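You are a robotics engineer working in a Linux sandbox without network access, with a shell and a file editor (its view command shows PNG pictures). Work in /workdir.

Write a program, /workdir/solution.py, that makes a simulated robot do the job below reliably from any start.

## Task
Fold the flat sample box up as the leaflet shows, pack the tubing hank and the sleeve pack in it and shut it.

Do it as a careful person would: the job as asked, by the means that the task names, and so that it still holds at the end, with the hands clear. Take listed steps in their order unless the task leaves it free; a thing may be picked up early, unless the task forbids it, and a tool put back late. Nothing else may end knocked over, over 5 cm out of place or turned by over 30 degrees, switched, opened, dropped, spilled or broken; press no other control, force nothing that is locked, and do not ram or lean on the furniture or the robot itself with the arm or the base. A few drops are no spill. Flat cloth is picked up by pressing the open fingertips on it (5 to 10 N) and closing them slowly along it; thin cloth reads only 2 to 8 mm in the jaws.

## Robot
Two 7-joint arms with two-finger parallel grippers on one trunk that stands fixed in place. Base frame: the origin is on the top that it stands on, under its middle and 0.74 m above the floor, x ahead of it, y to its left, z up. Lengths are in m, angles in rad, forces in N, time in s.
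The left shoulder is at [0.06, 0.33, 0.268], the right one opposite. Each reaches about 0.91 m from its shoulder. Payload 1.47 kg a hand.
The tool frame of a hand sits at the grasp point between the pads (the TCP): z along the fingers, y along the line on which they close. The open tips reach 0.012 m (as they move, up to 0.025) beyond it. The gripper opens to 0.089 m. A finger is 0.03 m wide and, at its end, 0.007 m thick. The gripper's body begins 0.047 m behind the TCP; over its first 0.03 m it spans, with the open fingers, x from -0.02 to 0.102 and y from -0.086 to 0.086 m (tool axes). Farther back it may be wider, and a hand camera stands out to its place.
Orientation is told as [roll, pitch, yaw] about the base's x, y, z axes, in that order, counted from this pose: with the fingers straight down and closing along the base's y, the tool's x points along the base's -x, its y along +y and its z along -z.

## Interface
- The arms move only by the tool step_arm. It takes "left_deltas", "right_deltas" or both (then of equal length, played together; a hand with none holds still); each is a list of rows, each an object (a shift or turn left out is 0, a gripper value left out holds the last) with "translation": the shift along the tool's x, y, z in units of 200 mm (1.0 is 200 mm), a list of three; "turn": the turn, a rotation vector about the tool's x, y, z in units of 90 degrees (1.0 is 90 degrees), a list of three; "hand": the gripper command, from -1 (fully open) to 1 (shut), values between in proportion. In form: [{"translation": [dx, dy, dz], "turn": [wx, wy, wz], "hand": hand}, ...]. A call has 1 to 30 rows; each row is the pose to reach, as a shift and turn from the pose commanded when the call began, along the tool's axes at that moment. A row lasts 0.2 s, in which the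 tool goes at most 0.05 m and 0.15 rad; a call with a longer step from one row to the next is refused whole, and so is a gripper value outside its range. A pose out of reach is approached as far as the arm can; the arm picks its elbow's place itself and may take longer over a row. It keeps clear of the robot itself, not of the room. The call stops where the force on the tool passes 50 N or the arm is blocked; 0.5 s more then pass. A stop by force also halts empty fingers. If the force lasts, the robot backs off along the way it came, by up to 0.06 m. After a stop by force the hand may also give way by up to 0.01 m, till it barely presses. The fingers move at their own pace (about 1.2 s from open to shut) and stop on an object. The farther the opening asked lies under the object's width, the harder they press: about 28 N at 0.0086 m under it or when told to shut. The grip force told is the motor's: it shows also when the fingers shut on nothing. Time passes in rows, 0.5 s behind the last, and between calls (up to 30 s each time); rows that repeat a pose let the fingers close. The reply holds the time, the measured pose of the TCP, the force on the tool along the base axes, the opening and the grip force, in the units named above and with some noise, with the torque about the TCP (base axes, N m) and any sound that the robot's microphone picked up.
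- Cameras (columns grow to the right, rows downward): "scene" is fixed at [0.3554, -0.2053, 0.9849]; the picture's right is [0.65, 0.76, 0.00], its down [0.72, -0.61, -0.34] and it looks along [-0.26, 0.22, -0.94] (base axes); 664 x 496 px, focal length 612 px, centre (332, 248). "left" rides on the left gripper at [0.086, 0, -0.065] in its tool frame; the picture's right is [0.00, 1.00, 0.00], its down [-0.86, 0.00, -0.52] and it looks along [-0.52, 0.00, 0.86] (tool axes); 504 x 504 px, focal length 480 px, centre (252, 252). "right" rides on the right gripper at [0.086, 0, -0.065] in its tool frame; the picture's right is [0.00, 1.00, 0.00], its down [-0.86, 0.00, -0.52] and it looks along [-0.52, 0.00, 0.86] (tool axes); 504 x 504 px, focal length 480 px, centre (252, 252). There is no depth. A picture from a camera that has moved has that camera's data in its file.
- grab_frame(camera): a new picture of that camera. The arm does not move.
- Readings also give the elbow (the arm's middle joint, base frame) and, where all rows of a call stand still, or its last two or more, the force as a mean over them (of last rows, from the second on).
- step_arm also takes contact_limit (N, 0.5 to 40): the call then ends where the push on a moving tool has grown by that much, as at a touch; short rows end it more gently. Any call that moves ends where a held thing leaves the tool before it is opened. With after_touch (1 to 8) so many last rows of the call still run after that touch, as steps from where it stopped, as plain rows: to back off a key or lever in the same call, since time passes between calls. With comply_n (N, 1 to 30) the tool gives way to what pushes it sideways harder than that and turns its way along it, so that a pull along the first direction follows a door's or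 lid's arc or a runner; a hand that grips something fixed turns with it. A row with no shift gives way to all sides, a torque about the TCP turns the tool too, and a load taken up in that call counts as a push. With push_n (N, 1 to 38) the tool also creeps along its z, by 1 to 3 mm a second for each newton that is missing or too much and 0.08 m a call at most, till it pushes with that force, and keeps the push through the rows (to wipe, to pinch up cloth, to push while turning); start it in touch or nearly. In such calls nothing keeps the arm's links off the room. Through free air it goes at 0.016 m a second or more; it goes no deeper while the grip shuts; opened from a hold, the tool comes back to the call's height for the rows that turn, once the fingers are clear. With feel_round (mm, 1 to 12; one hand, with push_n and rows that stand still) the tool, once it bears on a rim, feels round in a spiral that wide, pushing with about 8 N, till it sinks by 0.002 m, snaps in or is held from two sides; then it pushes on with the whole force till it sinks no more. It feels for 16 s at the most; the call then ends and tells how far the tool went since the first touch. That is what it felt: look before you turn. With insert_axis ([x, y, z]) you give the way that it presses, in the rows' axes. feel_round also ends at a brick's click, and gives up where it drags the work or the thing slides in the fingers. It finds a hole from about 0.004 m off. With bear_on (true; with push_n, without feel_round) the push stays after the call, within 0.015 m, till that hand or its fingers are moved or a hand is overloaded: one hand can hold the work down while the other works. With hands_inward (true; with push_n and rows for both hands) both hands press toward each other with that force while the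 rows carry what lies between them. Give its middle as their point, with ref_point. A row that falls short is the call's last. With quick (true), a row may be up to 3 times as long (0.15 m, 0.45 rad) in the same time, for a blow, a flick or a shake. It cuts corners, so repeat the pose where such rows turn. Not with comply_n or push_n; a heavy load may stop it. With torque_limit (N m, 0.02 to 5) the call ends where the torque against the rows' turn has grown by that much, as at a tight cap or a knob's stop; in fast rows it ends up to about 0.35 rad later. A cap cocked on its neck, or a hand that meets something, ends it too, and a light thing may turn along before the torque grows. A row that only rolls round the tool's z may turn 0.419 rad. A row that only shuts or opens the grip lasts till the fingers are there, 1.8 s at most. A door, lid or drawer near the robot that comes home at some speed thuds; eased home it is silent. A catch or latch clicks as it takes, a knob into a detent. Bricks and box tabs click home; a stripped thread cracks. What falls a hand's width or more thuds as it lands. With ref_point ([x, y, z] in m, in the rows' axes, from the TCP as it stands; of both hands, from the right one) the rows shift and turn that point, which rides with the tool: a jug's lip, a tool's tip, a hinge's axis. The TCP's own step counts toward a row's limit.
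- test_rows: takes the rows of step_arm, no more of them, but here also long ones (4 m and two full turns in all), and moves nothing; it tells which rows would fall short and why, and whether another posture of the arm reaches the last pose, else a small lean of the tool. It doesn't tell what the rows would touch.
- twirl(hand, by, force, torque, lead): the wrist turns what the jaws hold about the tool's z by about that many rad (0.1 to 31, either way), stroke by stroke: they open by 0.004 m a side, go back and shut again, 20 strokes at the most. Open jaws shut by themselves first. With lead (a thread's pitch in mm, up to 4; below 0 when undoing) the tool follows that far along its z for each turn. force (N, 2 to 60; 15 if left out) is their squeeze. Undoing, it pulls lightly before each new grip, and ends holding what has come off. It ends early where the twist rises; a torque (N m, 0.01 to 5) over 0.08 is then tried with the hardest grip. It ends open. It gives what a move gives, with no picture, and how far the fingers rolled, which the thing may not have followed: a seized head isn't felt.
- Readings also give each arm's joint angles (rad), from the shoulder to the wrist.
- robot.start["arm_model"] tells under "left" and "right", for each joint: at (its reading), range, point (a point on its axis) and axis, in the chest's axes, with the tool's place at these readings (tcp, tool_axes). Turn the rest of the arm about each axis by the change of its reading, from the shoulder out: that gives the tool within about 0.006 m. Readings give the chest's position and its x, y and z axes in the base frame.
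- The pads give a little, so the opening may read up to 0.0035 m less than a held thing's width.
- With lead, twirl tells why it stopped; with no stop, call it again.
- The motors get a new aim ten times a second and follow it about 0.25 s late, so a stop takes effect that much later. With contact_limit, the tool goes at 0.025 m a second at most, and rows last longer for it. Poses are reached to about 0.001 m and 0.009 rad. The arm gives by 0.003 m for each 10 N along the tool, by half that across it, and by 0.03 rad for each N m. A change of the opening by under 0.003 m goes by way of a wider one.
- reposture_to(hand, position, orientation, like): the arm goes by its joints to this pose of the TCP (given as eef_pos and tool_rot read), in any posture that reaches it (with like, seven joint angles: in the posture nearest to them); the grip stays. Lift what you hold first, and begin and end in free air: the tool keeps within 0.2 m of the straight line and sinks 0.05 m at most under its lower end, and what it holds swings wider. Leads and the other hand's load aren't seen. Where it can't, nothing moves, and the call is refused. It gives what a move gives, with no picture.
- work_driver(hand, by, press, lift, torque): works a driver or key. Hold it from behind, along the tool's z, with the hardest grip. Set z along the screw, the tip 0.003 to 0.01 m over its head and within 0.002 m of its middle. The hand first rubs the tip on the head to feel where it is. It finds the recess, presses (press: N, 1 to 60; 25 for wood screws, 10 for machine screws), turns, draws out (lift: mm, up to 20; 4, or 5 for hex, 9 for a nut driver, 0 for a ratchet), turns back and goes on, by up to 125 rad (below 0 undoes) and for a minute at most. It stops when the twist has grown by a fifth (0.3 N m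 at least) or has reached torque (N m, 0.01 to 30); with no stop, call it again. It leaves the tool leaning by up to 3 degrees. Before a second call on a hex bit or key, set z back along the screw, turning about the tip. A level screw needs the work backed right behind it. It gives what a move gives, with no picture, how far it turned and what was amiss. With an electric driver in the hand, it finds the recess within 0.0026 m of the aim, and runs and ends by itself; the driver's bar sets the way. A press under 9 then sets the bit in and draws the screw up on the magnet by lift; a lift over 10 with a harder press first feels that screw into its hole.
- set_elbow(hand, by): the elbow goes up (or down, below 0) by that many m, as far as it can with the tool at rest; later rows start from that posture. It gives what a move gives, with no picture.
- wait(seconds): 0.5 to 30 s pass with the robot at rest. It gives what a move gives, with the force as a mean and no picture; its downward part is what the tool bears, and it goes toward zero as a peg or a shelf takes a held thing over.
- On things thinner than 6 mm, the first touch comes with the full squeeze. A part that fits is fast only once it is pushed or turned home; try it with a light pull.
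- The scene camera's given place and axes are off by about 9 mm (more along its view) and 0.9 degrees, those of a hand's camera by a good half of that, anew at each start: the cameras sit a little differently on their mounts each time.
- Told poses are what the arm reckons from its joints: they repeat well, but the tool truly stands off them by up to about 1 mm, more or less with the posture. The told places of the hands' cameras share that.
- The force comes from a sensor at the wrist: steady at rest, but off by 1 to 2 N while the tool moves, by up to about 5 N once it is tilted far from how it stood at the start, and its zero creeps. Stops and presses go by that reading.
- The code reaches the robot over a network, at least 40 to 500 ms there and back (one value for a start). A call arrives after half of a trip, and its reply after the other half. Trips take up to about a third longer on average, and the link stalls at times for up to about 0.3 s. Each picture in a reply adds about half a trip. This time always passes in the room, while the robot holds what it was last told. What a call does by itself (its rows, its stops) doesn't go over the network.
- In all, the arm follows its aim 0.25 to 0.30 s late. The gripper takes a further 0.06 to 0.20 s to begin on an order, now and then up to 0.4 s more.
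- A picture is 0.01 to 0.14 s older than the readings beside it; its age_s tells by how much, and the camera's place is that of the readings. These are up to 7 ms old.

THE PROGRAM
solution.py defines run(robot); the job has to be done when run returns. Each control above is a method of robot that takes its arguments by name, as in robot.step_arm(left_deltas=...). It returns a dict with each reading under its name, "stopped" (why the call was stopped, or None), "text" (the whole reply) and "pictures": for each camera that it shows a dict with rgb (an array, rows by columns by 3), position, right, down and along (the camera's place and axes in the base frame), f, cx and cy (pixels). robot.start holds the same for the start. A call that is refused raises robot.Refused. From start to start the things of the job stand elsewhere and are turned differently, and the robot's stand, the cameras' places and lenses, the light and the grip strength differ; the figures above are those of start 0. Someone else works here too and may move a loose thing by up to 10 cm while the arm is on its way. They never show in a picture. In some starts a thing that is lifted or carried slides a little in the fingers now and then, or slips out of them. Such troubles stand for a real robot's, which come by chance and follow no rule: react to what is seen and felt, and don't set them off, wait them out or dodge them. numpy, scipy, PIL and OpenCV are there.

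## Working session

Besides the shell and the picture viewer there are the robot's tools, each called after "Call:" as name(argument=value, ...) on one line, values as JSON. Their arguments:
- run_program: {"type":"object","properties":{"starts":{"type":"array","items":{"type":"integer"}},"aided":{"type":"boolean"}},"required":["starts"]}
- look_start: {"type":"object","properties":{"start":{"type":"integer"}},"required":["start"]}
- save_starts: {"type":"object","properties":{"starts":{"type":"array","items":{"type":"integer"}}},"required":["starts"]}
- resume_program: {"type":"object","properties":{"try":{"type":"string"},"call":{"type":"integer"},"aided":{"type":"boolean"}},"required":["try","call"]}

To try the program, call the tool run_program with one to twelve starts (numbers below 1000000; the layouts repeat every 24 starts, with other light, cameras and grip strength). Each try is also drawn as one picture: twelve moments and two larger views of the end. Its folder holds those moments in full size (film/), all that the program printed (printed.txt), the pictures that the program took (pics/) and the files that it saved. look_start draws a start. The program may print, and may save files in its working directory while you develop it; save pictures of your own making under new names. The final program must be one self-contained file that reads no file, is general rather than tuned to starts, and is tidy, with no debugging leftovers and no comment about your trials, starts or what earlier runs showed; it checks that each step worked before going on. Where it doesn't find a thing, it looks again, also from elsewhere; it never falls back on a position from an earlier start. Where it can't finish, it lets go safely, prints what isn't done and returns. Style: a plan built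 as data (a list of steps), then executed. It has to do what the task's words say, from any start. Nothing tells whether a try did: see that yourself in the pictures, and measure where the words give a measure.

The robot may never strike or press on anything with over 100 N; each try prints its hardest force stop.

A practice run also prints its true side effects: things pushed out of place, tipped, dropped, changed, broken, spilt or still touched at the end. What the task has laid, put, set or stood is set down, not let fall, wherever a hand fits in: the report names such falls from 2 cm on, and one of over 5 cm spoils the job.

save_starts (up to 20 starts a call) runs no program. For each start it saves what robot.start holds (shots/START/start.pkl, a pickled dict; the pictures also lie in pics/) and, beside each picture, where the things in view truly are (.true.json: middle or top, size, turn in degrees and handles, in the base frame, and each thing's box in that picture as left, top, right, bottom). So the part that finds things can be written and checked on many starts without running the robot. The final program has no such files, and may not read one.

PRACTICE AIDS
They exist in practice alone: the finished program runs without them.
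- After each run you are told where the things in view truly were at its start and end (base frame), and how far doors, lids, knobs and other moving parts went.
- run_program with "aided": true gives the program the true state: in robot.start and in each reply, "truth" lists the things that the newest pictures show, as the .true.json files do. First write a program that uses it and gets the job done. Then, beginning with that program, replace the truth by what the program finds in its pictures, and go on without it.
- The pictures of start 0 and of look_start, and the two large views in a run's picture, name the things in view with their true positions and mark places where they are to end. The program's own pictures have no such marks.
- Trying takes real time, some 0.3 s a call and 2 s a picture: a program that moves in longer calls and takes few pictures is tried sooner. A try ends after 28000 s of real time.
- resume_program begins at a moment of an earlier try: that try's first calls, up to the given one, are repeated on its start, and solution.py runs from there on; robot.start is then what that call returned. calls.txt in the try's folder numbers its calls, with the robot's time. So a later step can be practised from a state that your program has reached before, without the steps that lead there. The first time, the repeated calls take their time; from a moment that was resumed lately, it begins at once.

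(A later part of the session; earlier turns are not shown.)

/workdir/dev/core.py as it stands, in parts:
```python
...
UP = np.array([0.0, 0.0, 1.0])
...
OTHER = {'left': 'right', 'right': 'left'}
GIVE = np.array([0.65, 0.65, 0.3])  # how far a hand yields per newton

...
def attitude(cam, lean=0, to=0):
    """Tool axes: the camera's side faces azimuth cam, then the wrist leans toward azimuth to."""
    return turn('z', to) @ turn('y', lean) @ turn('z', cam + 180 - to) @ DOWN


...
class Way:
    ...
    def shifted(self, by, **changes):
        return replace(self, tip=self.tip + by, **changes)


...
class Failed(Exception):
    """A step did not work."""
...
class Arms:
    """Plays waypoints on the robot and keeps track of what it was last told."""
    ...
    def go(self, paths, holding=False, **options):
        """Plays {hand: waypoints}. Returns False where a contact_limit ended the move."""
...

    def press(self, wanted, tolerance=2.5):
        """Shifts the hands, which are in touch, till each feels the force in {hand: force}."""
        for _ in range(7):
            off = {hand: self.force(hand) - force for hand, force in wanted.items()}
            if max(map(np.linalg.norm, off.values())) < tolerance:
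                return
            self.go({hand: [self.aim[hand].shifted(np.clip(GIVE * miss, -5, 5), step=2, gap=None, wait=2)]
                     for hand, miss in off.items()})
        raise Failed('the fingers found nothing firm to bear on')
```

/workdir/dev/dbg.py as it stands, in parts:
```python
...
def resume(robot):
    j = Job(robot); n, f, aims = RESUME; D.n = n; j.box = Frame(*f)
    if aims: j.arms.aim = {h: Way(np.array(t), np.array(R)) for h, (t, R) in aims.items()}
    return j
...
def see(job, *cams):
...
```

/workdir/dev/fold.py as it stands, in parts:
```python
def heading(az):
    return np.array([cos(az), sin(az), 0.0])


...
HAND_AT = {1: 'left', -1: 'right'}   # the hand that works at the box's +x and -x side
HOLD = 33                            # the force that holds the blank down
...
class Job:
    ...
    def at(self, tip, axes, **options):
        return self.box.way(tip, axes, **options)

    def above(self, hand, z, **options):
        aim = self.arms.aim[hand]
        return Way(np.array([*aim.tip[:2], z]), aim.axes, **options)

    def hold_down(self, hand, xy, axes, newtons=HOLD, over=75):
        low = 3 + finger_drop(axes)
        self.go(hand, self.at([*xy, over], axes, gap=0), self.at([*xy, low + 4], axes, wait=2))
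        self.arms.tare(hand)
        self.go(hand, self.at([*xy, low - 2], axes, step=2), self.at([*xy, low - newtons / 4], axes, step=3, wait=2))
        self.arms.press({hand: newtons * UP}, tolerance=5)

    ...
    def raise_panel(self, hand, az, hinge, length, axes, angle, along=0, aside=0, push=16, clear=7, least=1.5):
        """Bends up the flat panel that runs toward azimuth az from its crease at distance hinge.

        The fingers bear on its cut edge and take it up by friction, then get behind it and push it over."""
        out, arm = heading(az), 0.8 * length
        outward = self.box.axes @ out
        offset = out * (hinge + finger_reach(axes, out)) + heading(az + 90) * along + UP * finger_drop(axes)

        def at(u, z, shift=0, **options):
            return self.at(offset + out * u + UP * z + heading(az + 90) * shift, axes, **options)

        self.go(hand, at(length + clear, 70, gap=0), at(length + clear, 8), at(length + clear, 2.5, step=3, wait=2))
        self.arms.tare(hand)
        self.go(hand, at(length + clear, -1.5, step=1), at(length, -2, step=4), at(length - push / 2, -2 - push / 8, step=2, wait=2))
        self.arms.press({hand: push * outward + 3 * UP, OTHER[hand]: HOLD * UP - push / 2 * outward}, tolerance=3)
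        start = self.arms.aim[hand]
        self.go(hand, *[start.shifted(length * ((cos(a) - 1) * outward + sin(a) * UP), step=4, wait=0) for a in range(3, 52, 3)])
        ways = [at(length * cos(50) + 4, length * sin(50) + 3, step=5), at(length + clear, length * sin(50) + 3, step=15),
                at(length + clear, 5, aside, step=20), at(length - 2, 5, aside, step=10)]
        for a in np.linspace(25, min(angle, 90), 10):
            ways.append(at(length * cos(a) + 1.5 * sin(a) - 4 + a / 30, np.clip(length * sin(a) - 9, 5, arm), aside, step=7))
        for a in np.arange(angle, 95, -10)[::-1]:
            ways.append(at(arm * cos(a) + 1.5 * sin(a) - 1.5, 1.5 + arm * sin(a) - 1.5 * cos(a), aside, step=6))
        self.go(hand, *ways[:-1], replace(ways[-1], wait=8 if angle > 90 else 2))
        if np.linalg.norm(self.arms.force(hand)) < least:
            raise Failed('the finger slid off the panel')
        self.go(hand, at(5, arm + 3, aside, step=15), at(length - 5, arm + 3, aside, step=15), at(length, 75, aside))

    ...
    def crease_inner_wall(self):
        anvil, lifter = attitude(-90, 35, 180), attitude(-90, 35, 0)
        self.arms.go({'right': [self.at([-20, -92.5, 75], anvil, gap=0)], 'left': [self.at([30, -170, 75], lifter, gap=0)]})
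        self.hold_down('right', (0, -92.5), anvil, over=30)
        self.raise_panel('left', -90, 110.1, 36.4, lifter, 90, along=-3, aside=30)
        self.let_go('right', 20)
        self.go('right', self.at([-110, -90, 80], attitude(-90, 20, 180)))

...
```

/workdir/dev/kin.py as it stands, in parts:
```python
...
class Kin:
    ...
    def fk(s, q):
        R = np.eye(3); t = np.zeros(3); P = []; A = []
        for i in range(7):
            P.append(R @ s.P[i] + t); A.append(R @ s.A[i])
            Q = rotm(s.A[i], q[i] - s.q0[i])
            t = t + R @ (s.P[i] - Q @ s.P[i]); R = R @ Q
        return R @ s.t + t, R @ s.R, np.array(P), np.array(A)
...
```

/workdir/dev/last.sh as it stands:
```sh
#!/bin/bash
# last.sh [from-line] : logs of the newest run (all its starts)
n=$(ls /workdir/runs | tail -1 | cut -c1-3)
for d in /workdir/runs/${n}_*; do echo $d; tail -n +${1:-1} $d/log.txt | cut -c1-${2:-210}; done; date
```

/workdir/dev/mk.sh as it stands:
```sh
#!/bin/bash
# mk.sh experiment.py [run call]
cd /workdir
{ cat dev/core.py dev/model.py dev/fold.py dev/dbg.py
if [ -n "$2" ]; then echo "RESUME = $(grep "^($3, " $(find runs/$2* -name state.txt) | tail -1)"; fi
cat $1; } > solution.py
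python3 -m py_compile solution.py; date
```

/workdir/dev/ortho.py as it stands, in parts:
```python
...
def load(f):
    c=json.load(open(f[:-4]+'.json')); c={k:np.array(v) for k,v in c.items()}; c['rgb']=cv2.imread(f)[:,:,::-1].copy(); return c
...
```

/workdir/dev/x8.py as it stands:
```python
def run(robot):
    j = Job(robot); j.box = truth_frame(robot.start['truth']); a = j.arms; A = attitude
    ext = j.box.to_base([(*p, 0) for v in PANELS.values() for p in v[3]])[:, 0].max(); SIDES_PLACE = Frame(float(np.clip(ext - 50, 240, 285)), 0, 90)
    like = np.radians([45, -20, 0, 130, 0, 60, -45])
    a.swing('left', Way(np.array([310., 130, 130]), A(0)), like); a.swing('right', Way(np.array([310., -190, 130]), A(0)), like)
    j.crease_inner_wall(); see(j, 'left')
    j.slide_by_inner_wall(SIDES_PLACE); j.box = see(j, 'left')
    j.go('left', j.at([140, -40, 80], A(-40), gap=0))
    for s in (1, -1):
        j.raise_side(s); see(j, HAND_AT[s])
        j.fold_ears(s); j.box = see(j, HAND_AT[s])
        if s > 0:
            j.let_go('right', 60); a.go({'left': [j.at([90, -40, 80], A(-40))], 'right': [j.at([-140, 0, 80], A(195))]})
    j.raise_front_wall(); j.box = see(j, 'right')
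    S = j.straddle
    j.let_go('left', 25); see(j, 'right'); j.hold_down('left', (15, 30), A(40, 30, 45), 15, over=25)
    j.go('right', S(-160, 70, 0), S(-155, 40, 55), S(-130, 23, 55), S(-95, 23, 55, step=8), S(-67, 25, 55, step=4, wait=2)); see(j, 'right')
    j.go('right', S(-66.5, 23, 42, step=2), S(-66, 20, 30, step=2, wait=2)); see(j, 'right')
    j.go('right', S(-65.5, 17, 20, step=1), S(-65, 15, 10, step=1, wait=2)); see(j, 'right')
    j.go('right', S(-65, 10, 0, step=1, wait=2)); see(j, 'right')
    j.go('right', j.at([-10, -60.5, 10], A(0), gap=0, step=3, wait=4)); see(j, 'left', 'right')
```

Call:
run_program(starts=[3], aided=true)

```text
start 3: the program crashed; ended at 66 s after 28 calls; force stops 1, the hardest at 57 N; side effects: flat box is still touched; picture: runs/039_start3/film.png
truly, at the start (base frame, m): flat sample box middle [0.197, -0.048, 0.002], turned 94.0 degrees; tubing hank middle [0.203, -0.279, 0.009], turned -18.0 degrees; flat sample box inside top [0.195, -0.048, 0.003], turned 94.0 degrees; sleeve pack middle [0.032, 0.187, 0.013], turned 43.0 degrees; flat sample box right front ear middle [0.276, 0.058, 0.002], turned to -0.0 degrees (shut 90.0, open 0.0); flat sample box inner wall middle [0.326, -0.04, 0.002], turned to 0.0 degrees (shut 90.0, open 0.0); flat sample box wall top middle [0.304, -0.041, 0.002], turned to -0.0 degrees (shut 90.0, open 0.0); flat sample box front wall middle [0.281, -0.043, 0.002], turned to -0.0 degrees (shut 90.0, open 0.0); flat sample box right side middle [0.191, 0.053, 0.002], turned to 0.0 degrees (shut 90.0, open 0.0); flat sample box left front ear middle [0.288, -0.144, 0.002], turned to -0.0 degrees (shut 90.0, open 0.0); flat sample box right back ear middle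 [0.108, 0.047, 0.002], turned to 0.0 degrees (shut 90.0, open 0.0); flat sample box left side middle [0.203, -0.149, 0.002], turned to 0.0 degrees (shut 90.0, open 0.0); flat sample box back wall middle [0.113, -0.053, 0.002], turned to -0.0 degrees (shut 90.0, open 0.0); flat sample box left back ear middle [0.121, -0.154, 0.002], turned to 0.0 degrees (shut 90.0, open 0.0)
truly, at the end (base frame, m): flat sample box middle [0.278, -0.002, 0.002], turned 90.0 degrees; tubing hank middle [0.203, -0.279, 0.009], turned -18.0 degrees; flat sample box inside top [0.277, -0.002, 0.003], turned 90.0 degrees; sleeve pack middle [0.032, 0.187, 0.013], turned 43.0 degrees; flat sample box back wall middle [0.195, -0.002, 0.002], turned to 0.0 degrees (shut 90.0, open 0.0); flat sample box left side middle [0.279, -0.103, 0.002], turned to 0.3 degrees (shut 90.0, open 0.0); flat sample box left back ear middle [0.196, -0.103, 0.002], turned to 0.6 degrees (shut 90.0, open 0.0); flat sample box front wall middle [0.362, -0.001, 0.002], turned to 0.0 degrees (shut 90.0, open 0.0); flat sample box right side middle [0.278, 0.1, 0.002], turned to 0.1 degrees (shut 90.0, open 0.0); flat sample box right front ear middle [0.363, 0.1, 0.002], turned to 0.1 degrees (shut 90.0, open 0.0); flat sample box left front ear middle [0.364, -0.102, 0.002], turned to 0.1 degrees (shut 90.0, open 0.0); flat sample box wall top middle [0.385, -0.001, 0.002], turned to 1.4 degrees (shut 90.0, open 0.0); flat sample box lid middle [0.116, -0.002, 0.002], turned to -0.0 degrees (shut 90.0, open 0.0); flat sample box right back ear middle [0.195, 0.099, 0.002], turned to 0.4 degrees (shut 90.0, open 0.0); flat sample box inner wall middle [0.403, -0.001, 0.014], turned to 40.0 degrees (shut 90.0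, open 0.0); flat sample box left lid wing middle [0.114, -0.093, 0.002], turned to 0.0 degrees (shut 90.0, open 0.0)
truly, parts that move: flat sample box right front ear turns from 90 (shut) to 0 (open) degrees: -0 at the start, -0 to 0.1 on the way, 0.1 at the end; flat sample box inner wall turns from 90 (shut) to 0 (open) degrees: 0 at the start, -0.4 to 76.2 on the way, 40 at the end; flat sample box wall top turns from 90 (shut) to 0 (open) degrees: -0 at the start, -0 to 7.3 on the way, 1.4 at the end; flat sample box front wall turns from 90 (shut) to 0 (open) degrees: -0 at the start, -1.7 to -0 on the way, 0 at the end; flat sample box right side turns from 90 (shut) to 0 (open) degrees: 0 at the start, 0 to 0.1 on the way, 0.1 at the end; flat sample box left front ear turns from 90 (shut) to 0 (open) degrees: -0 at the start, -0 to 0.1 on the way, 0.1 at the end; flat sample box right back ear turns from 90 (shut) to 0 (open) degrees: 0 at the start, 0 to 0.4 on the way, 0.4 at the end; flat sample box left side turns from 90 (shut) to 0 (open) degrees: 0 at the start, 0 to 0.3 on the way, 0.3 at the end
Traceback (most recent call last):
  File "solution.py", line 422, in run
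    j.raise_side(s); see(j, HAND_AT[s])
    ~~~~~~~~~~~~^^^
  File "solution.py", line 357, in raise_side
    self.hold_down(HAND_AT[-side], (-side * 22, 20), attitude(az + 180, 28, az + 180))
    ~~~~~~~~~~~~~~^^^^^^^^^^^^^^^^^^^^^^^^^^^^^^^^^^^^^^^^^^^^^^^^^^^^^^^^^^^^^^^^^^^^
  File "solution.py", line 280, in hold_down
    self.arms.press({hand: newtons * UP}, tolerance=5)
    ~~~~~~~~~~~~~~~^^^^^^^^^^^^^^^^^^^^^^^^^^^^^^^^^^^
  File "solution.py", line 180, in press
    self.go({hand: [self.aim[hand].shifted(np.clip(GIVE * miss, -5, 5), step=2, gap=None, wait=2)]
    ~~~~~~~^^^^^^^^^^^^^^^^^^^^^^^^^^^^^^^^^^^^^^^^^^^^^^^^^^^^^^^^^^^^^^^^^^^^^^^^^^^^^^^^^^^^^^^
  File "solution.py", line 161, in go
    raise Failed('a move fell short: ' + stopped)
<run_path>.Failed: a move fell short: stopped in row 6 (right hand): the force on the tool passed its limit at 57 N (the readings are from after the stop); the commanded pose is now the measured one
```

```bash
cd /workdir && sh dev/last.sh 4 170
```

```text
/workdir/runs/039_start3
#4 12s | r [0.5 -92. 10.7] e[0.5 0.5 -0.1] F[0.5 0.2 -0.3] g0.0
#5 14s | r [0.1 -92.6 4.7] e[0.1 -0.1 6.2] F[-3.5 6.1 19.3] g0.0
#6 16s | r [0.2 -92.6 4.3] e[2.4 -4.1 9.9] F[-2. 2.3 26.5] g0.0
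#7 18s | r [0.2 -92.7 4.3] e[3.7 -5.7 11.9] F[-1.1 0.7 30.9] g0.0
#8 20s | l [-3.4 -168.6 7.1] e[-0.4 0.4 0.8] F[0.6 -0.5 -0.2] g0.0
#9 23s | l [-3.3 -162.1 3.1] e[-0.3 -8.1 3.4] F[-1.7 -10.1 0.8] g0.0
#10 25s | l [-3.2 -162.  3.1] e[0.9 -11.8 4. ] F[0.9 -14.9 0.7] g0.0 | r [0.3 -92.7 4.4] e[4.4 -0.9 12.7] F[0.6 9.6 35.8] g0.0
#11 26s | l [-3.2 -162.  3.1] e[0.3 -12.6 4.8] F[-0.5 -15.4 0.7] g0.0 | r [0.2 -92.7 4.3] e[3.9 -1.9 11.8] F[-0.4 7.2 32.8] g0.0
#12 31s | l [-3.1 -146.2 32.9] e[0.4 -10.3 6.2] F[2.6 -11.6 10. ] g0.0
#13 36s | l [27.6 -131.4 32.9] e[0.6 -5.3 1.8] F[-0.8 -8.6 -1.4] g0.0
#14 38s | l [27.5 -162. 79.2] e[0.5 -0. 0.4] F[-0.1 0.5 0.1] g0.0
#15 39s | r [0.6 -92.2 19.9] e[0.4 0.5 -0.1] F[-0.1 0.1 0.6] g0.0
#16 41s | r [-110.7 -89.6 79.8] e[-0.7 0.4 -0.2] F[0.2 0.2 0.2] g0.0
#17 SEE BW=0 FW=0 IW=40 LBE=0 LFE=0 LID=0 LS=0 LW=0 RBE=0 RFE=0 RS=0 WT=0 box=([0.0, 0.0, 2.0], 0, 0)
#18 46s | l [0.2 -119.7 18.3] e[0.2 -0.1 0.3] F[-1.6 1.4 0.9] g40.0
#19 47s | l [-1. -119. 20.4] e[-1. 0.6 2.4] F[-1.4 2.3 2.7] g3.2
#20 50s | l [-1. -118.9 19.9] e[-1. 0.7 1.9] F[-2.1 3.2 4.4] g3.2
#21 51s | l [0.2 -119.3 17.8] e[0.2 0.3 -0.2] F[-1.8 1.6 1.3] g40.0
#22 53s | l [-0. -155.3 79.4] e[-0. -0.2 -0.1] F[-1.9 1.3 0.7] g40.0
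#23 SEE BW=0 FW=0 IW=40 LBE=0 LFE=0 LID=0 LS=0 LW=0 RBE=0 RFE=0 RS=0 WT=1 box=([-1.0, 7.0, 2.0], 0, 0)
#24 56s | l [140.2 -39.4 79.6] e[0.2 0.6 -0.4] F[-0.7 0.9 -0.2] g0.0
#25 60s | r [-22.1 20.1 14.2] e[-0.1 0.1 -0.1] F[-0.1 -0.1 -0. ] g0.0
#26 62s | r [-21.6 20.3 9.2] e[0.4 0.3 7.2] F[-8.1 7.3 38.1] g0.0
#27 64s | r [-21.9 20.3 9.6] e[5.1 -4.5 6.1] F[4.1 -3.5 15.2] g0.0
#28 66s | r [-22.1 20. 9.8] e[2.2 -2.5 11.3] F[-8.6 6.4 51.6] g0.0 stopped in row 6 (right hand): the force on the tool passed its limit at 57 N (the readings are from af
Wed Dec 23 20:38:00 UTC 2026
```

```bash
cd /workdir && cat > tmp/fit.py <<'E'
import sys,pickle,glob,ast,numpy as np
sys.path.insert(0,'dev')
from kin import Kin
from scipy.optimize import nnls
np.set_printoptions(precision=2,suppress=True,linewidth=150)
A=[];B=[];tag=[]
for d in sys.argv[1:]:
    st=int(d.split('start')[1]); S=pickle.load(open(f'shots/{st}/start.pkl','rb'))
    K={h:Kin(S,h) for h in('left','right')}; last={}
    for l in open(d+'/data.txt'):
        n,h,q,e,r,F,T,tip,z=ast.literal_eval(l)
        F=np.array(F);T=np.array(T)
        if np.linalg.norm(F)<6 or np.linalg.norm(F-last.get(h,0))<2: continue
        last[h]=F
        t,R,P,Ax=K[h].fk(np.array(q)); tp=t+0.0245*R[:,2]
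        tau=np.cross(Ax,tp-P)@F
        Jv=np.cross(Ax,tp-P).T*1000
        zz=R[:,2]; ex=np.zeros((3,2)); ex[:3,0]=zz*(zz@F); ex[:3,1]=F-zz*(zz@F)
        A.append(np.c_[Jv*tau,ex]); B.append(e); tag.append((st,n,h,np.degrees(q).round().astype(int).tolist(),F.round().tolist()))
A=np.array(A);B=np.array(B)
c,res=nnls(A.reshape(-1,9),B.ravel()); print('K',1/c[:7],c[7:],'rms',res/np.sqrt(B.size))
for t,a,b in list(zip(tag,A,B)): print(t,b,a@c-b)
E
python3 tmp/fit.py runs/038_start3 runs/038_start10 runs/039_start3 2>&1 | cut -c1-150
```

```text
/workdir/tmp/fit.py:21: RuntimeWarning: divide by zero encountered in divide
  c,res=nnls(A.reshape(-1,9),B.ravel()); print('K',1/c[:7],c[7:],'rms',res/np.sqrt(B.size))
K [ 956.84  953.49 1148.24  914.33   37.73  537.54     inf] [0.21 0.17] rms 0.8687659856857274
(3, 4, 'right', [14, 5, 29, 156, 98, 25, -55], [-8.0, -5.0, 28.0]) [-0.13  0.41  8.31] [0.06 1.13 0.13]
(3, 5, 'right', [14, 5, 29, 156, 98, 25, -56], [-11.0, -7.0, 37.0]) [-0.09  0.41 10.45] [0.11 1.68 0.61]
(3, 8, 'left', [5, 24, 45, 136, 102, 5, -53], [8.0, -0.0, -0.0]) [6.56 0.38 2.53] [-0.76  0.16 -0.93]
(3, 9, 'left', [6, 24, 44, 136, 105, 5, -56], [13.0, 2.0, 5.0]) [11.5   0.83  5.2 ] [-0.14  0.88 -0.68]
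(3, 10, 'left', [7, 24, 43, 135, 108, 5, -58], [18.0, 1.0, 4.0]) [15.48  1.29  6.22] [-0.54  0.6  -0.85]
(3, 12, 'left', [7, 24, 43, 135, 109, 6, -59], [20.0, 2.0, 6.0]) [17.26  1.49  6.98] [-0.86  0.75 -0.76]
(3, 13, 'left', [7, 24, 43, 135, 109, 6, -59], [20.0, 1.0, 3.0]) [17.34  1.5   6.65] [-1.17  0.67 -1.4 ]
(3, 14, 'left', [6, 23, 45, 136, 107, 5, -57], [20.0, -0.0, 1.0]) [17.1   1.67  5.82] [-1.57  0.18 -1.24]
(3, 18, 'left', [4, 19, 47, 138, 102, 6, -50], [21.0, 1.0, 6.0]) [16.43  1.74  7.25] [ 0.04  0.2  -0.75]
(3, 20, 'left', [3, 17, 49, 140, 100, 7, -45], [16.0, 3.0, 12.0]) [14.84  1.59  8.53] [-0.6  0.1 -0.8]
(3, 22, 'left', [2, 14, 51, 142, 98, 8, -42], [11.0, 6.0, 19.0]) [10.7   1.11  8.63] [0.91 0.43 0.32]
(10, 4, 'right', [100, -65, -115, 167, -114, 24, 98], [1.0, -6.0, 23.0]) [-0.11  0.86  7.71] [ 0.6   0.01 -0.16]
(10, 5, 'right', [100, -65, -115, 167, -115, 24, 98], [2.0, -9.0, 32.0]) [-0.09  0.91 11.28] [ 0.77  0.33 -0.62]
(10, 8, 'left', [3, 35, 54, 134, 56, -1, -19], [7.0, -2.0, 1.0]) [ 5.92 -0.68  2.11] [ 0.19 -0.17  0.15]
(10, 9, 'left', [2, 35, 55, 135, 56, -2, -19], [11.0, -1.0, 3.0]) [ 9.68 -0.5   3.67] [ 0.35  0.03 -0.03]
(10, 9, 'right', [100, -65, -115, 167, -115, 24, 98], [-0.0, -6.0, 30.0]) [-1.5   2.27 11.81] [ 0.51  0.24 -1.16]
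(10, 10, 'left', [1, 36, 56, 135, 57, -3, -20], [13.0, -1.0, 6.0]) [13.06 -0.11  4.84] [ 0.24 -0.78  0.85]
(10, 10, 'right', [100, -65, -116, 167, -115, 24, 98], [-2.0, -5.0, 29.0]) [-3.08  3.1  11.83] [ 0.71  0.1  -1.16]
(10, 11, 'left', [1, 36, 57, 136, 57, -5, -20], [16.0, -1.0, 5.0]) [15.63  0.12  4.96] [ 0.23 -0.88  1.06]
(10, 11, 'right', [100, -65, -116, 167, -115, 24, 98], [-4.0, -4.0, 29.0]) [-4.52  3.74 11.76] [ 0.71  0.01 -1.09]
(10, 12, 'left', [0, 36, 58, 136, 57, -5, -20], [18.0, -1.0, 3.0]) [16.14  0.45  4.53] [ 0.57 -0.32  0.48]
(10, 12, 'right', [100, -65, -116, 167, -115, 24, 98], [-6.0, -3.0, 28.0]) [-6.25  4.28 11.87] [ 0.88  0.04 -1.15]
(10, 14, 'left', [0, 35, 58, 137, 58, -5, -20], [18.0, -2.0, 1.0]) [15.97  1.19  3.36] [ 0.32 -1.12  0.92]
(10, 14, 'right', [100, -65, -116, 167, -115, 24, 98], [-8.0, -3.0, 28.0]) [-7.93  4.91 11.79] [ 1.04 -0.   -0.98]
(10, 16, 'left', [0, 33, 58, 137, 58, -3, -19], [17.0, 0.0, 2.0]) [15.78  1.25  3.48] [ 0.04 -0.04  0.48]
(10, 18, 'left', [0, 31, 59, 138, 58, -2, -18], [16.0, 1.0, 4.0]) [15.83  1.2   4.24] [-0.53 -0.17  0.37]
(10, 20, 'left', [-1, 29, 60, 139, 59, -1, -17], [14.0, 3.0, 9.0]) [14.11  1.35  6.24] [ 0.12 -0.57 -0.16]
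(10, 22, 'left', [-3, 27, 62, 140, 60, 1, -16], [10.0, 6.0, 13.0]) [10.1   1.43  6.85] [ 1.25 -0.35 -0.41]
(3, 5, 'right', [14, 5, 29, 156, 98, 25, -56], [-6.0, -4.0, 19.0]) [0.13 0.1  6.21] [-0.21  0.84 -0.47]
(3, 6, 'right', [14, 5, 29, 156, 100, 25, -58], [-2.0, -2.0, 26.0]) [3.89 2.69 9.94] [-0.04  0.41 -0.35]
(3, 7, 'right', [14, 5, 28, 156, 101, 25, -58], [-1.0, -1.0, 31.0]) [ 5.43  4.13 11.92] [ 0.33  0.26 -0.15]
(3, 9, 'left', [5, 24, 45, 136, 103, 6, -54], [10.0, -1.0, 1.0]) [8.06 0.22 3.4 ] [-0.16  0.17 -0.81]
(3, 10, 'left', [6, 24, 45, 136, 105, 5, -56], [15.0, 2.0, 1.0]) [11.75  1.75  4.03] [-0.02  0.98 -1.12]
(3, 10, 'right', [14, 5, 28, 156, 100, 26, -58], [-10.0, -0.0, 36.0]) [ 0.59  4.49 12.67] [ 0.1   1.15 -0.66]
(3, 11, 'right', [14, 5, 28, 156, 100, 26, -57], [-7.0, -1.0, 33.0]) [ 1.67  4.08 11.78] [ 0.12  0.66 -0.54]
(3, 12, 'left', [2, 16, 50, 141, 97, 8, -42], [11.0, 3.0, 10.0]) [10.23  1.13  6.21] [ 0.27  0.55 -0.29]
(3, 13, 'left', [-3, 10, 54, 147, 98, 13, -43], [9.0, -0.0, -1.0]) [5.27 0.97 1.78] [ 0.21  0.04 -0.83]
(3, 26, 'right', [2, 3, 56, 156, 99, 12, 51], [-7.0, -8.0, 38.0]) [-0.3   0.42  7.2 ] [1.87 0.98 3.68]
(3, 27, 'right', [3, 3, 56, 156, 103, 12, 47], [3.0, 4.0, 15.0]) [4.46 5.07 6.06] [-0.29 -0.61  0.35]
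(3, 28, 'right', [2, 3, 56, 156, 100, 12, 50], [-6.0, -9.0, 52.0]) [ 2.47  2.23 11.29] [1.72 0.89 4.36]
```

```bash
cd /workdir && python3 - <<'E'
s=open('dev/core.py').read()
i=s.index("    def press(self")
s=s[:i]+'''    def press(self, wanted):
        """Shifts the hands, which are in touch, till each feels the force in {hand: force}."""
        for _ in range(8):
            paths = {}
            for hand, force in wanted.items():
                aim, miss = self.aim[hand], self.force(hand) - force
                if np.linalg.norm(miss) > 1.5 + 0.1 * np.linalg.norm(force):
                    by = aim.axes @ (GIVE * (miss @ aim.axes))
                    paths[hand] = [aim.shifted(by * min(1, 6 / np.linalg.norm(by)), step=2.5, gap=None, wait=2)]
            if not paths:
                return
            self.go(paths)
        raise Failed('the fingers found nothing firm to bear on')
'''
s=s.replace("GIVE = np.array([0.65, 0.65, 0.3])  # how far a hand yields per newton","GIVE = np.array([0.65, 0.6, 0.19])  # how far a hand yields per newton, along the tool's axes")
open('dev/core.py','w').write(s)
s=open('dev/fold.py').read()
s=s.replace("""self.at([*xy, low - newtons / 4], axes, step=3, wait=2))
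        self.arms.press({hand: newtons * UP}, tolerance=5)""","""self.at([*xy, low - newtons / 5.5], axes, step=3, wait=2))
        self.arms.press({hand: newtons * UP - brace * self.box.axes @ heading(az)})""")
s=s.replace("def hold_down(self, hand, xy, axes, newtons=HOLD, over=75):","def hold_down(self, hand, xy, axes, az=0, brace=8, newtons=HOLD, over=75):")
s=s.replace("OTHER[hand]: HOLD * UP - push / 2 * outward}, tolerance=3)","OTHER[hand]: HOLD * UP - push / 2 * outward})")
s=s.replace("self.hold_down('right', (0, -92.5), anvil, over=30)","self.hold_down('right', (0, -92.5), anvil, -90, over=30)")
s=s.replace("attitude(az + 180, 28, az + 180))","attitude(az + 180, 28, az + 180), az)")
open('dev/fold.py','w').write(s)
s=open('dev/x8.py').read()
s=s.replace("A(40, 30, 45), 15, over=25)","A(40, 30, 45), -90, 4, 20, over=25)")
open('dev/x8.py','w').write(s)
s=s[s.index("    for s in (1, -1):"):]
open('dev/x10.py','w').write("def run(robot):\n    j = resume(robot); a = j.arms; A = attitude\n"+s)
E
sh dev/mk.sh dev/x10.py 039 24
```

```text
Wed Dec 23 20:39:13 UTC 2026
```

Call:
resume_program(try="runs/039_start3", call=24, aided=true)

```text
start 3: the program ran to its end; ended at 213 s after 62 calls; force stops 0; side effects: flat box is still touched; flat box front is still touched; flat box roll is still touched; flat box inner is still touched; picture: runs/040_start3/film.png
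truly, at the start (base frame, m): flat sample box middle [0.197, -0.048, 0.002], turned 94.0 degrees; tubing hank middle [0.203, -0.279, 0.009], turned -18.0 degrees; flat sample box inside top [0.195, -0.048, 0.003], turned 94.0 degrees; sleeve pack middle [0.032, 0.187, 0.013], turned 43.0 degrees; flat sample box right front ear middle [0.276, 0.058, 0.002], turned to -0.0 degrees (shut 90.0, open 0.0); flat sample box inner wall middle [0.326, -0.04, 0.002], turned to 0.0 degrees (shut 90.0, open 0.0); flat sample box wall top middle [0.304, -0.041, 0.002], turned to -0.0 degrees (shut 90.0, open 0.0); flat sample box front wall middle [0.281, -0.043, 0.002], turned to -0.0 degrees (shut 90.0, open 0.0); flat sample box right side middle [0.191, 0.053, 0.002], turned to 0.0 degrees (shut 90.0, open 0.0); flat sample box left front ear middle [0.288, -0.144, 0.002], turned to -0.0 degrees (shut 90.0, open 0.0); flat sample box right back ear middle [0.108, 0.047, 0.002], turned to 0.0 degrees (shut 90.0, open 0.0); flat sample box left side middle [0.203, -0.149, 0.002], turned to 0.0 degrees (shut 90.0, open 0.0); flat sample box back wall middle [0.113, -0.053, 0.002], turned to -0.0 degrees (shut 90.0, open 0.0); flat sample box left back ear middle [0.121, -0.154, 0.002], turned to 0.0 degrees (shut 90.0, open 0.0)
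truly, at the end (base frame, m): flat sample box middle [0.28, -0.002, 0.001], turned 90.0 degrees; flat sample box inside top [0.278, -0.002, 0.003], turned 90.0 degrees; sleeve pack middle [0.032, 0.187, 0.013], turned 43.0 degrees; flat sample box wall top middle [0.347, -0.002, 0.044], turned to 4.3 degrees (shut 90.0, open 0.0); flat sample box front wall middle [0.346, -0.002, 0.021], turned to 85.7 degrees (shut 90.0, open 0.0); flat sample box inner wall middle [0.328, -0.002, 0.051], turned to 79.8 degrees (shut 90.0, open 0.0); flat sample box right back ear middle [0.214, 0.063, 0.026], turned to 77.0 degrees (shut 90.0, open 0.0); flat sample box back wall middle [0.196, -0.002, 0.002], turned to 0.2 degrees (shut 90.0, open 0.0); flat sample box right side middle [0.28, 0.085, 0.02], turned to 74.7 degrees (shut 90.0, open 0.0); flat sample box left back ear middle [0.215, -0.068, 0.026], turned to 78.0 degrees (shut 90.0, open 0.0); flat sample box left side middle [0.28, -0.089, 0.02], turned to 74.8 degrees (shut 90.0, open 0.0); flat sample box lid middle [0.118, -0.002, 0.002], turned to 0.2 degrees (shut 90.0, open 0.0); flat sample box left lid wing middle [0.115, -0.094, 0.002], turned to 0.0 degrees (shut 90.0, open 0.0); flat sample box lid flap middle [0.044, -0.002, 0.002], turned to -0.0 degrees (shut 90.0, open 0.0); yellow probe sleeve middle [0.252, 0.449, 0.007], turned -90.0 degrees; leaflet middle [-0.202, -0.062, 0.133], turned 96.0 degrees
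truly, parts that move: flat sample box right front ear turns from 90 (shut) to 0 (open) degrees: -0 at the start, -50.8 to 110.7 on the way, 88.1 at the end; flat sample box inner wall turns from 90 (shut) to 0 (open) degrees: 0 at the start, -0.4 to 90.9 on the way, 79.8 at the end; flat sample box wall top turns from 90 (shut) to 0 (open) degrees: -0 at the start, -0 to 13.1 on the way, 4.3 at the end; flat sample box front wall turns from 90 (shut) to 0 (open) degrees: -0 at the start, -1.7 to 95.6 on the way, 85.7 at the end; flat sample box right side turns from 90 (shut) to 0 (open) degrees: 0 at the start, 0 to 152.2 on the way, 74.7 at the end; flat sample box left front ear turns from 90 (shut) to 0 (open) degrees: -0 at the start, -56.4 to 114.2 on the way, 88.1 at the end; flat sample box right back ear turns from 90 (shut) to 0 (open) degrees: 0 at the start, -50.7 to 100.3 on the way, 77 at the end; flat sample box left side turns from 90 (shut) to 0 (open) degrees: 0 at the start, 0 to 153.8 on the way, 74.8 at the end
```

```bash
cd /workdir && sh dev/last.sh 1 170
```

```text
/workdir/runs/040_start3
#25 60s | r [-22.1 20.3 14.3] e[-0.1 0.3 -0. ] F[0.3 0.1 -0.3] g0.0
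#26 62s | r [-21.5 20.2 9.2] e[0.5 0.2 5. ] F[-5.6 5.2 25.8] g0.0
#27 64s | r [-21.5 20.2 9.1] e[0.5 -3. 6.5] F[-6.9 1.6 31.3] g0.0
#28 66s | l [143.6 20.8 2.5] e[-0.6 0.8 0. ] F[0. -0. -0.7] g0.0
#29 70s | l [135.2 20.2 0. ] e[6.1 0.2 4. ] F[21.8 -0.3 21.5] g0.0
#30 72s | l [135.3 20.2 0.1] e[2.4 0.5 0.6] F[7.5 -1.6 3.3] g0.0
#31 73s | l [135.1 20.4 0.2] e[7.6 1.5 0.6] F[18.5 -3.2 7.2] g0.0
#32 75s | l [135. 20.2 0.2] e[5.9 3.3 -0.2] F[15. 1.3 5.5] g0.0
#33 79s | l [119.6 20.1 31.6] e[4.9 3.2 0.9] F[12.6 4.6 9.8] g0.0
#34 86s | l [70.4 20.8 17.2] e[2.1 0.8 2.6] F[13.3 4. 16.3] g0.0
#35 87s | l [69.8 20.8 16.2] e[1.5 0.8 1.6] F[7.6 1.8 8.2] g0.0
#36 90s | l [136.8 20.6 75.6] e[-0.4 0.6 0.6] F[-0. 0. 0.1] g0.0
#37 SEE BW=0 FW=0 IW=40 LBE=0 LFE=0 LID=0 LS=0 LW=0 RBE=-22 RFE=-22 RS=83 WT=1 box=([0.0, -1.0, 1.0], 0, 0)
#38 97s | l [55.2 72.1 15.4] e[0.1 0. 0.4] F[0.3 0.5 0.2] g0.0
#39 98s | l [63.9 85.4 65.6] e[-0.7 0.9 0.6] F[0.2 0.1 0.1] g0.0
#40 104s | l [64.9 -83.9 65.7] e[0.4 0.6 0.7] F[-0.2 -0.1 0.1] g0.0
#41 SEE BW=0 FW=0 IW=40 LBE=0 LFE=0 LID=0 LS=0 LW=0 RBE=77 RFE=78 RS=74 WT=1 box=([-1.0, -2.0, 1.0], 1, 0)
#42 106s | r [-19.9 21.2 59.8] e[0.5 -0.1 -0.2] F[-0.1 0.3 0. ] g0.0
#43 109s | l [89.9 -39.4 80.7] e[-0.1 0.6 0.7] F[0.2 -0.2 0.3] g0.0 | r [-139.9 0.1 80.2] e[0.1 0.1 0.2] F[-0. -0.1 0.5] g0.0
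#44 112s | l [21.2 19.9 14.7] e[-0.8 -0.1 0.4] F[0.3 -0.5 0.1] g0.0
#45 114s | l [20.8 19.5 9.3] e[-1.2 -0.5 5.1] F[2.9 2.6 15.1] g0.0
#46 116s | l [20.7 19.5 9.1] e[-1.9 -2.1 9.1] F[6.3 4. 28.1] g0.0
#47 117s | l [20.6 19.4 9.1] e[-2. -4.6 10.2] F[6.8 1.1 29.9] g0.0
#48 119s | r [-144. 19.7 2.8] e[0.2 -0.3 0.3] F[-0. 0.1 0.1] g0.0
#49 123s | r [-135.7 19.2 -0.2] e[-6.6 -0.8 3.8] F[-22. 1.7 24.2] g0.0
#50 125s | r [-135.9 20.2 0. ] e[-2.9 -0.7 -0. ] F[-7.6 -4.1 1.4] g0.0
#51 126s | r [-135.7 20.2 0. ] e[-8. 1.6 0.3] F[-19.3 4.2 15.3] g0.0
#52 128s | r [-135.2 20.9 1.2] e[-5.5 -0.2 -0.9] F[-11.7 -4. 0.2] g0.0
#53 130s | r [-135. 20.9 0.2] e[-8.1 2.1 -1.3] F[-15.6 0.5 3.6] g0.0
#54 134s | r [-117.3 20.8 33.1] e[-4.8 2. 1.3] F[-12.7 5.5 11.8] g0.0
#55 141s | r [-69.8 19.9 16.5] e[-1.6 -0.1 1.9] F[-13.3 5.4 17.9] g0.0
#56 142s | r [-69.4 19.9 15.5] e[-1.1 -0.1 0.9] F[-7.4 2.2 7.8] g0.0
#57 144s | r [-136.9 20.1 75.2] e[0.3 0.1 0.2] F[-0.1 -0.5 0.4] g0.0
#58 SEE BW=0 FW=0 IW=40 LBE=-26 LFE=-26 LID=0 LS=84 RBE=77 RFE=77 RS=74 RW=0 WT=1 box=([0.0, 0.0, 1.0], -1, 0)
#59 151s | r [-55.4 71.8 15. ] e[-0.2 -0.2 0. ] F[-0.1 0.2 0.3] g0.0
#60 153s | r [-64. 84.9 64.9] e[0.5 0.5 -0.1] F[-0.1 -0.5 0.2] g0.0
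#61 159s | r [-64.2 -83.9 64.7] e[0.3 0.6 -0.3] F[-0.5 -0.1 0.1] g0.0
#62 SEE BW=0 FW=0 IW=40 LBE=78 LFE=77 LID=0 LS=76 RBE=77 RFE=77 RS=74 RW=0 WT=1 box=([0.0, 0.0, 1.0], -1, 0)
#63 162s | r [19.2 -161.3 2.7] e[1.2 0. 0.2] F[-0.4 -0. -0.1] g0.0
#64 166s | r [19. -126.7 0. ] e[1. -4.9 3.6] F[0.8 -8.2 2.5] g0.0
#65 168s | r [18.9 -126.4 0.1] e[0.3 -7.7 3.8] F[-0.4 -11.2 2.8] g0.0 | l [20.2 19.7 9.3] e[-6. -0.9 12.7] F[2.2 7.1 35. ] g0.0
#66 173s | r [19.2 -104.9 36. ] e[0.6 -3.9 2.7] F[-0.5 -6.3 3.4] g0.0
#67 179s | r [18.8 -89.5 38.4] e[0.8 -0.4 0.5] F[0.3 -2.9 -0.1] g0.0
#68 181s | r [17.9 -127.4 75.3] e[-0.1 0.9 0.3] F[-0.2 0.1 0.3] g0.0
#69 SEE BW=0 FW=39 IW=45 LBE=78 LFE=77 LID=0 LS=76 RBE=77 RFE=78 RS=74 RW=0 WT=2 box=([0.0, 0.0, 1.0], 0, 0)
#70 183s | l [20.4 19.6 25.1] e[0.3 0.2 0.1] F[0.3 0.5 0.2] g0.0
#71 SEE BW=0 FW=39 IW=45 LBE=78 LFE=77 LID=0 LS=76 RBE=77 RFE=78 RS=74 RW=0 WT=2 box=([0.0, 0.0, 2.0], 0, 0)
#72 187s | l [13.9 30. 16.1] e[-1.1 -0. 1.1] F[0.5 -0. -0.7] g0.0
#73 189s | l [14.5 30.6 10. ] e[-0.5 0.6 2.6] F[1. 1. 7.] g0.0
#74 190s | l [14.6 30.6 9.7] e[-2.9 0.5 6. ] F[-0.2 1.6 19.2] g0.0
#75 197s | r [-9. -76.4 38.6] e[1. -1.4 1.3] F[-0.3 -2.3 4.2] g33.5
#76 199s | r [-9.6 -58.2 39.3] e[0.4 -0.7 0.8] F[0.3 -2.6 1.8] g33.3
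#77 SEE BW=0 FW=93 IW=60 LBE=78 LFE=100 LID=0 LS=75 RBE=77 RFE=100 RS=74 RW=0 WT=6 box=([0.0, 0.0, 1.0], 0, 0)
#78 202s | r [-9.3 -55.6 36.6] e[0.7 -3.9 8.3] F[-4.9 -5.6 21.4] g35.2
#79 SEE BW=0 FW=96 IW=76 LBE=78 LFE=114 LID=0 LS=75 RBE=77 RFE=111 RS=75 RW=0 WT=13 box=([0.0, 0.0, 1.0], 0, 0)
#80 207s | r [-8.2 -52.9 22.5] e[1.8 -4.1 4.6] F[0.5 -6.1 10. ] g39.3
#81 SEE BW=0 FW=88 IW=91 LBE=78 LFE=89 LID=0 LS=75 RBE=77 RFE=89 RS=75 RW=0 WT=6 box=([0.0, 0.0, 1.0], 0, 0)
#82 210s | r [-8.2 -52.8 15.2] e[1.8 -4.3 5.2] F[0. -6.3 9.8] g40.0
#83 SEE BW=0 FW=90 IW=91 LBE=78 LFE=91 LID=0 LS=75 RBE=77 RFE=91 RS=75 RW=0 WT=6 box=([0.0, 0.0, 1.0], 0, 0)
#84 212s | r [-8.4 -60.9 12.6] e[1.6 -0.4 2.6] F[1.5 -1.4 5.7] g33.3
#86 SEE BW=0 FW=86 IW=80 LBE=78 LFE=88 LID=0 LS=75 RBE=77 RFE=88 RS=75 RW=0 WT=4 box=([0.0, 0.0, 1.0], 0, 0)
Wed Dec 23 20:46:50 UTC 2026
```

```bash
cd /workdir && ls runs/040_start3/pics runs/040_start3/film; cat dev/mont.py; python3 dev/mont.py tmp/m.png 3 1.0 $(ls runs/040_start3/pics/*.png | tail -7 | head -6)
```

```text
runs/040_start3/film:
00_0s.png
01_20s.png
02_31s.png
03_47s.png
04_60s.png
05_79s.png
06_97s.png
07_119s.png
08_134s.png
09_162s.png
10_183s.png
11_213s.png

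runs/040_start3/pics:
052_left.json
052_left.png
058_left.json
058_left.png
080_right.json
080_right.png
085_right.json
085_right.png
094_right.json
094_right.png
097_right.json
097_right.png
104_right.json
104_right.png
106_right.json
106_right.png
108_right.json
108_right.png
111_right.json
111_right.png
113_left.json
113_left.png
114_right.json
114_right.png
import sys
from PIL import Image
out=sys.argv[1]; cols=int(sys.argv[2]); sc=float(sys.argv[3])
ims=[Image.open(f).convert('RGB') for f in sys.argv[4:]]
ims=[i.resize((int(i.width*sc),int(i.height*sc)),Image.LANCZOS) for i in ims]
w=max(i.width for i in ims);h=max(i.height for i in ims)
W=Image.new('RGB',(w*cols,h*((len(ims)+cols-1)//cols)))
for k,i in enumerate(ims): W.paste(i,((k%cols)*w,(k//cols)*h))
W.save(out)
```

View /workdir/tmp/m.png

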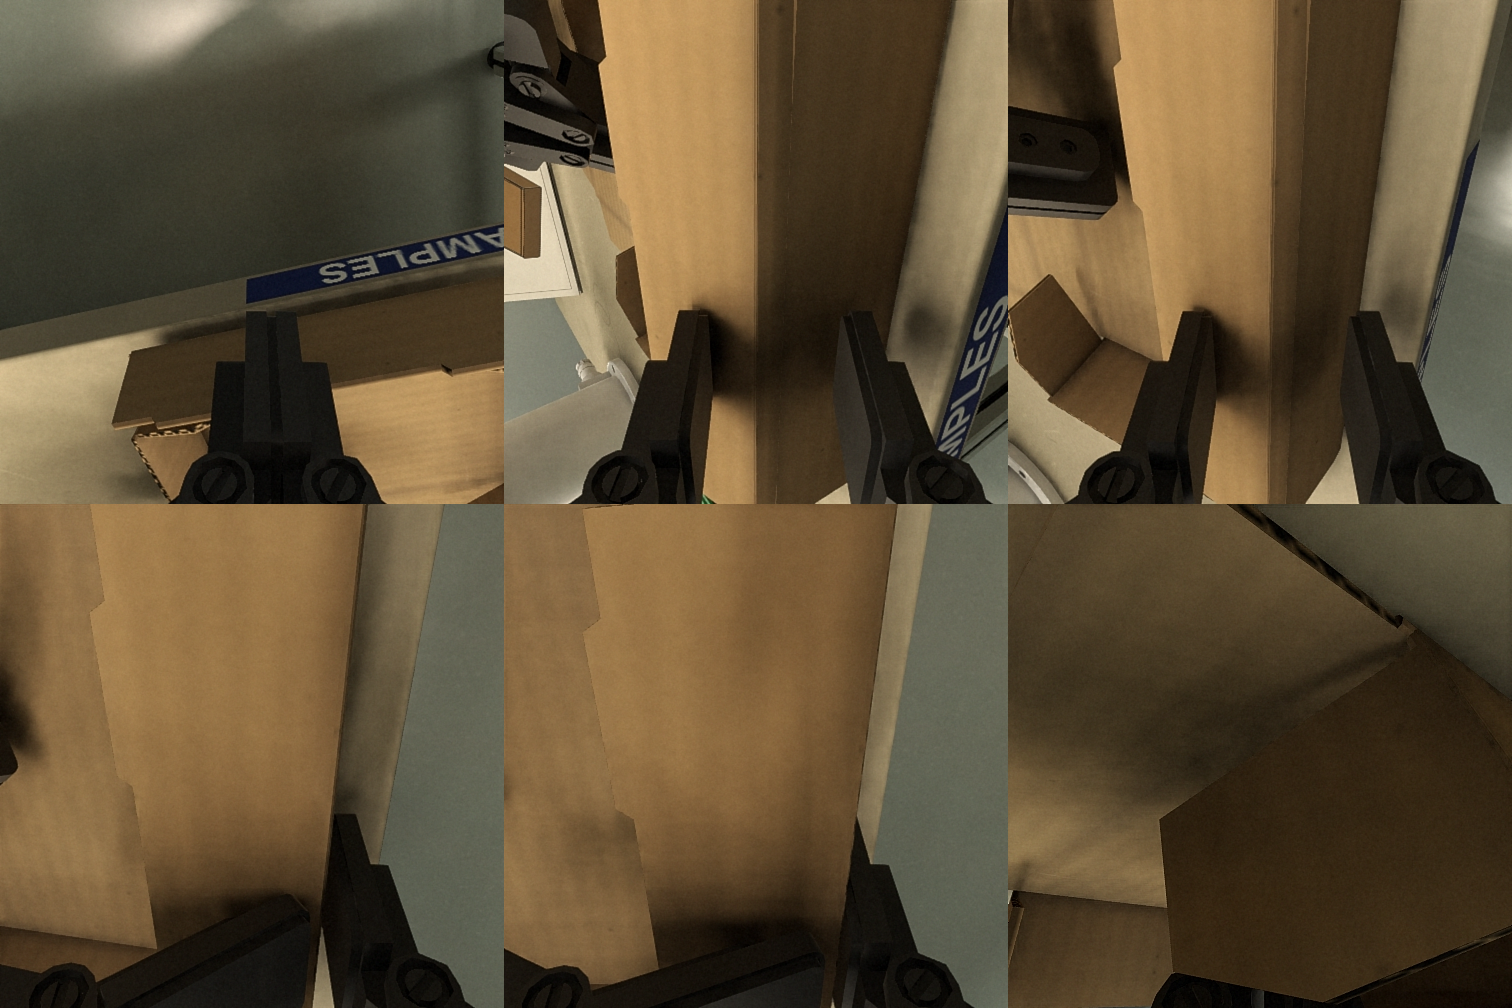

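```bash
cd /workdir
cat > dev/x11.py <<'E'
def run(robot):
    j = resume(robot); a = j.arms; A = attitude; S = j.straddle
    j.go('left', j.above('left', 75))
    def both(*pts, **o): a.go({HAND_AT[s]: [j.at([s * x, 0, z], A(-90), gap=0, **o) for x, z in pts] for s in (1, -1)})
    both((112, 75), (112, 31)); both((87, 31), step=4, wait=3); see(j, 'left', 'right')
    both((105, 31), (105, 75), step=10); see(j, 'left', 'right')
    j.go('right', S(-160, 70, 0))
    j.hold_down('left', (15, 30), A(40, 30, 45), -90, 4, 20)
    j.go('right', S(-155, 40, 55), S(-130, 23, 55), S(-95, 23, 55, step=8), S(-67, 25, 55, step=4, wait=2)); see(j, 'right')
    j.go('right', S(-66.5, 23, 42, step=2), S(-66, 19, 33, step=2, wait=2)); see(j, 'right')
    j.go('right', S(-65.5, 11, 24, step=1.5, wait=2)); see(j, 'right')
    j.go('right', S(-65, 10, 0, step=1, wait=2)); see(j, 'right')
    j.go('right', j.at([-10, -60.5, 10], A(0), gap=0, step=3, wait=4)); see(j, 'left', 'right')
E
sh dev/mk.sh dev/x11.py 040 71; grep -n "^7[0-2]\b" runs/040_start3/calls.txt | cut -c1-150; sed -n '68,73p' runs/040_start3/calls.txt | cut -c1-150
```

```text
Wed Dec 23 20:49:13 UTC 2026
70:70 182.7 s step_arm
71:71 182.9 s grab_frame
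72:72 186.6 s step_arm
68 180.6 s step_arm
69 180.8 s grab_frame
70 182.7 s step_arm
71 182.9 s grab_frame
72 186.6 s step_arm
73 188.6 s step_arm
```

Call:
resume_program(try="runs/040_start3", call=71, aided=true)

```text
start 3: the program ran to its end; ended at 227 s after 25 calls; force stops 0; side effects: flat box is still touched; flat box front is still touched; flat box inner is still touched; picture: runs/041_start3/film.png
truly, at the start (base frame, m): flat sample box middle [0.197, -0.048, 0.002], turned 94.0 degrees; tubing hank middle [0.203, -0.279, 0.009], turned -18.0 degrees; flat sample box inside top [0.195, -0.048, 0.003], turned 94.0 degrees; sleeve pack middle [0.032, 0.187, 0.013], turned 43.0 degrees; flat sample box right front ear middle [0.276, 0.058, 0.002], turned to -0.0 degrees (shut 90.0, open 0.0); flat sample box inner wall middle [0.326, -0.04, 0.002], turned to 0.0 degrees (shut 90.0, open 0.0); flat sample box wall top middle [0.304, -0.041, 0.002], turned to -0.0 degrees (shut 90.0, open 0.0); flat sample box front wall middle [0.281, -0.043, 0.002], turned to -0.0 degrees (shut 90.0, open 0.0); flat sample box right side middle [0.191, 0.053, 0.002], turned to 0.0 degrees (shut 90.0, open 0.0); flat sample box left front ear middle [0.288, -0.144, 0.002], turned to -0.0 degrees (shut 90.0, open 0.0); flat sample box right back ear middle [0.108, 0.047, 0.002], turned to 0.0 degrees (shut 90.0, open 0.0); flat sample box left side middle [0.203, -0.149, 0.002], turned to 0.0 degrees (shut 90.0, open 0.0); flat sample box back wall middle [0.113, -0.053, 0.002], turned to -0.0 degrees (shut 90.0, open 0.0); flat sample box left back ear middle [0.121, -0.154, 0.002], turned to 0.0 degrees (shut 90.0, open 0.0)
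truly, at the end (base frame, m): flat sample box middle [0.283, 0.002, 0.001], turned 91.0 degrees; tubing hank middle [0.203, -0.279, 0.009], turned -18.0 degrees; flat sample box inside top [0.281, 0.001, 0.003], turned 91.0 degrees; flat sample box wall top middle [0.344, 0.002, 0.043], turned to 48.1 degrees (shut 90.0, open 0.0); flat sample box inner wall middle [0.339, 0.002, 0.026], turned to 123.0 degrees (shut 90.0, open 0.0); flat sample box front wall middle [0.347, 0.002, 0.021], turned to 90.6 degrees (shut 90.0, open 0.0); flat sample box right back ear middle [0.216, 0.062, 0.022], turned to 77.0 degrees (shut 90.0, open 0.0); flat sample box back wall middle [0.199, 0.0, 0.002], turned to 0.2 degrees (shut 90.0, open 0.0); flat sample box right side middle [0.282, 0.084, 0.021], turned to 86.2 degrees (shut 90.0, open 0.0); flat sample box left back ear middle [0.218, -0.06, 0.022], turned to 78.0 degrees (shut 90.0, open 0.0); flat sample box left side middle [0.284, -0.081, 0.021], turned to 86.2 degrees (shut 90.0, open 0.0); flat sample box lid middle [0.121, -0.001, 0.002], turned to -0.0 degrees (shut 90.0, open 0.0); flat sample box right lid wing middle [0.117, 0.091, 0.002], turned to 0.0 degrees (shut 90.0, open 0.0); flat sample box left lid wing middle [0.119, -0.092, 0.002], turned to 0.0 degrees (shut 90.0, open 0.0); flat sample box lid flap middle [0.046, -0.002, 0.002], turned to -0.0 degrees (shut 90.0, open 0.0); yellow probe sleeve middle [0.252, 0.449, 0.007], turned -90.0 degrees
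truly, parts that move: flat sample box right front ear turns from 90 (shut) to 0 (open) degrees: -0 at the start, -50.8 to 103.5 on the way, 89.8 at the end; flat sample box inner wall turns from 90 (shut) to 0 (open) degrees: 0 at the start, 0 to 124.5 on the way, 123 at the end; flat sample box wall top turns from 90 (shut) to 0 (open) degrees: -0 at the start, -0 to 48.1 on the way, 48.1 at the end; flat sample box front wall turns from 90 (shut) to 0 (open) degrees: -0 at the start, -0.1 to 93.3 on the way, 90.6 at the end; flat sample box right side turns from 90 (shut) to 0 (open) degrees: 0 at the start, 0 to 152.2 on the way, 86.2 at the end; flat sample box left front ear turns from 90 (shut) to 0 (open) degrees: -0 at the start, -56.4 to 107.8 on the way, 89.8 at the end; flat sample box right back ear turns from 90 (shut) to 0 (open) degrees: 0 at the start, -50.7 to 100.3 on the way, 77 at the end; flat sample box left side turns from 90 (shut) to 0 (open) degrees: 0 at the start, 0 to 153.8 on the way, 86.2 at the end
```

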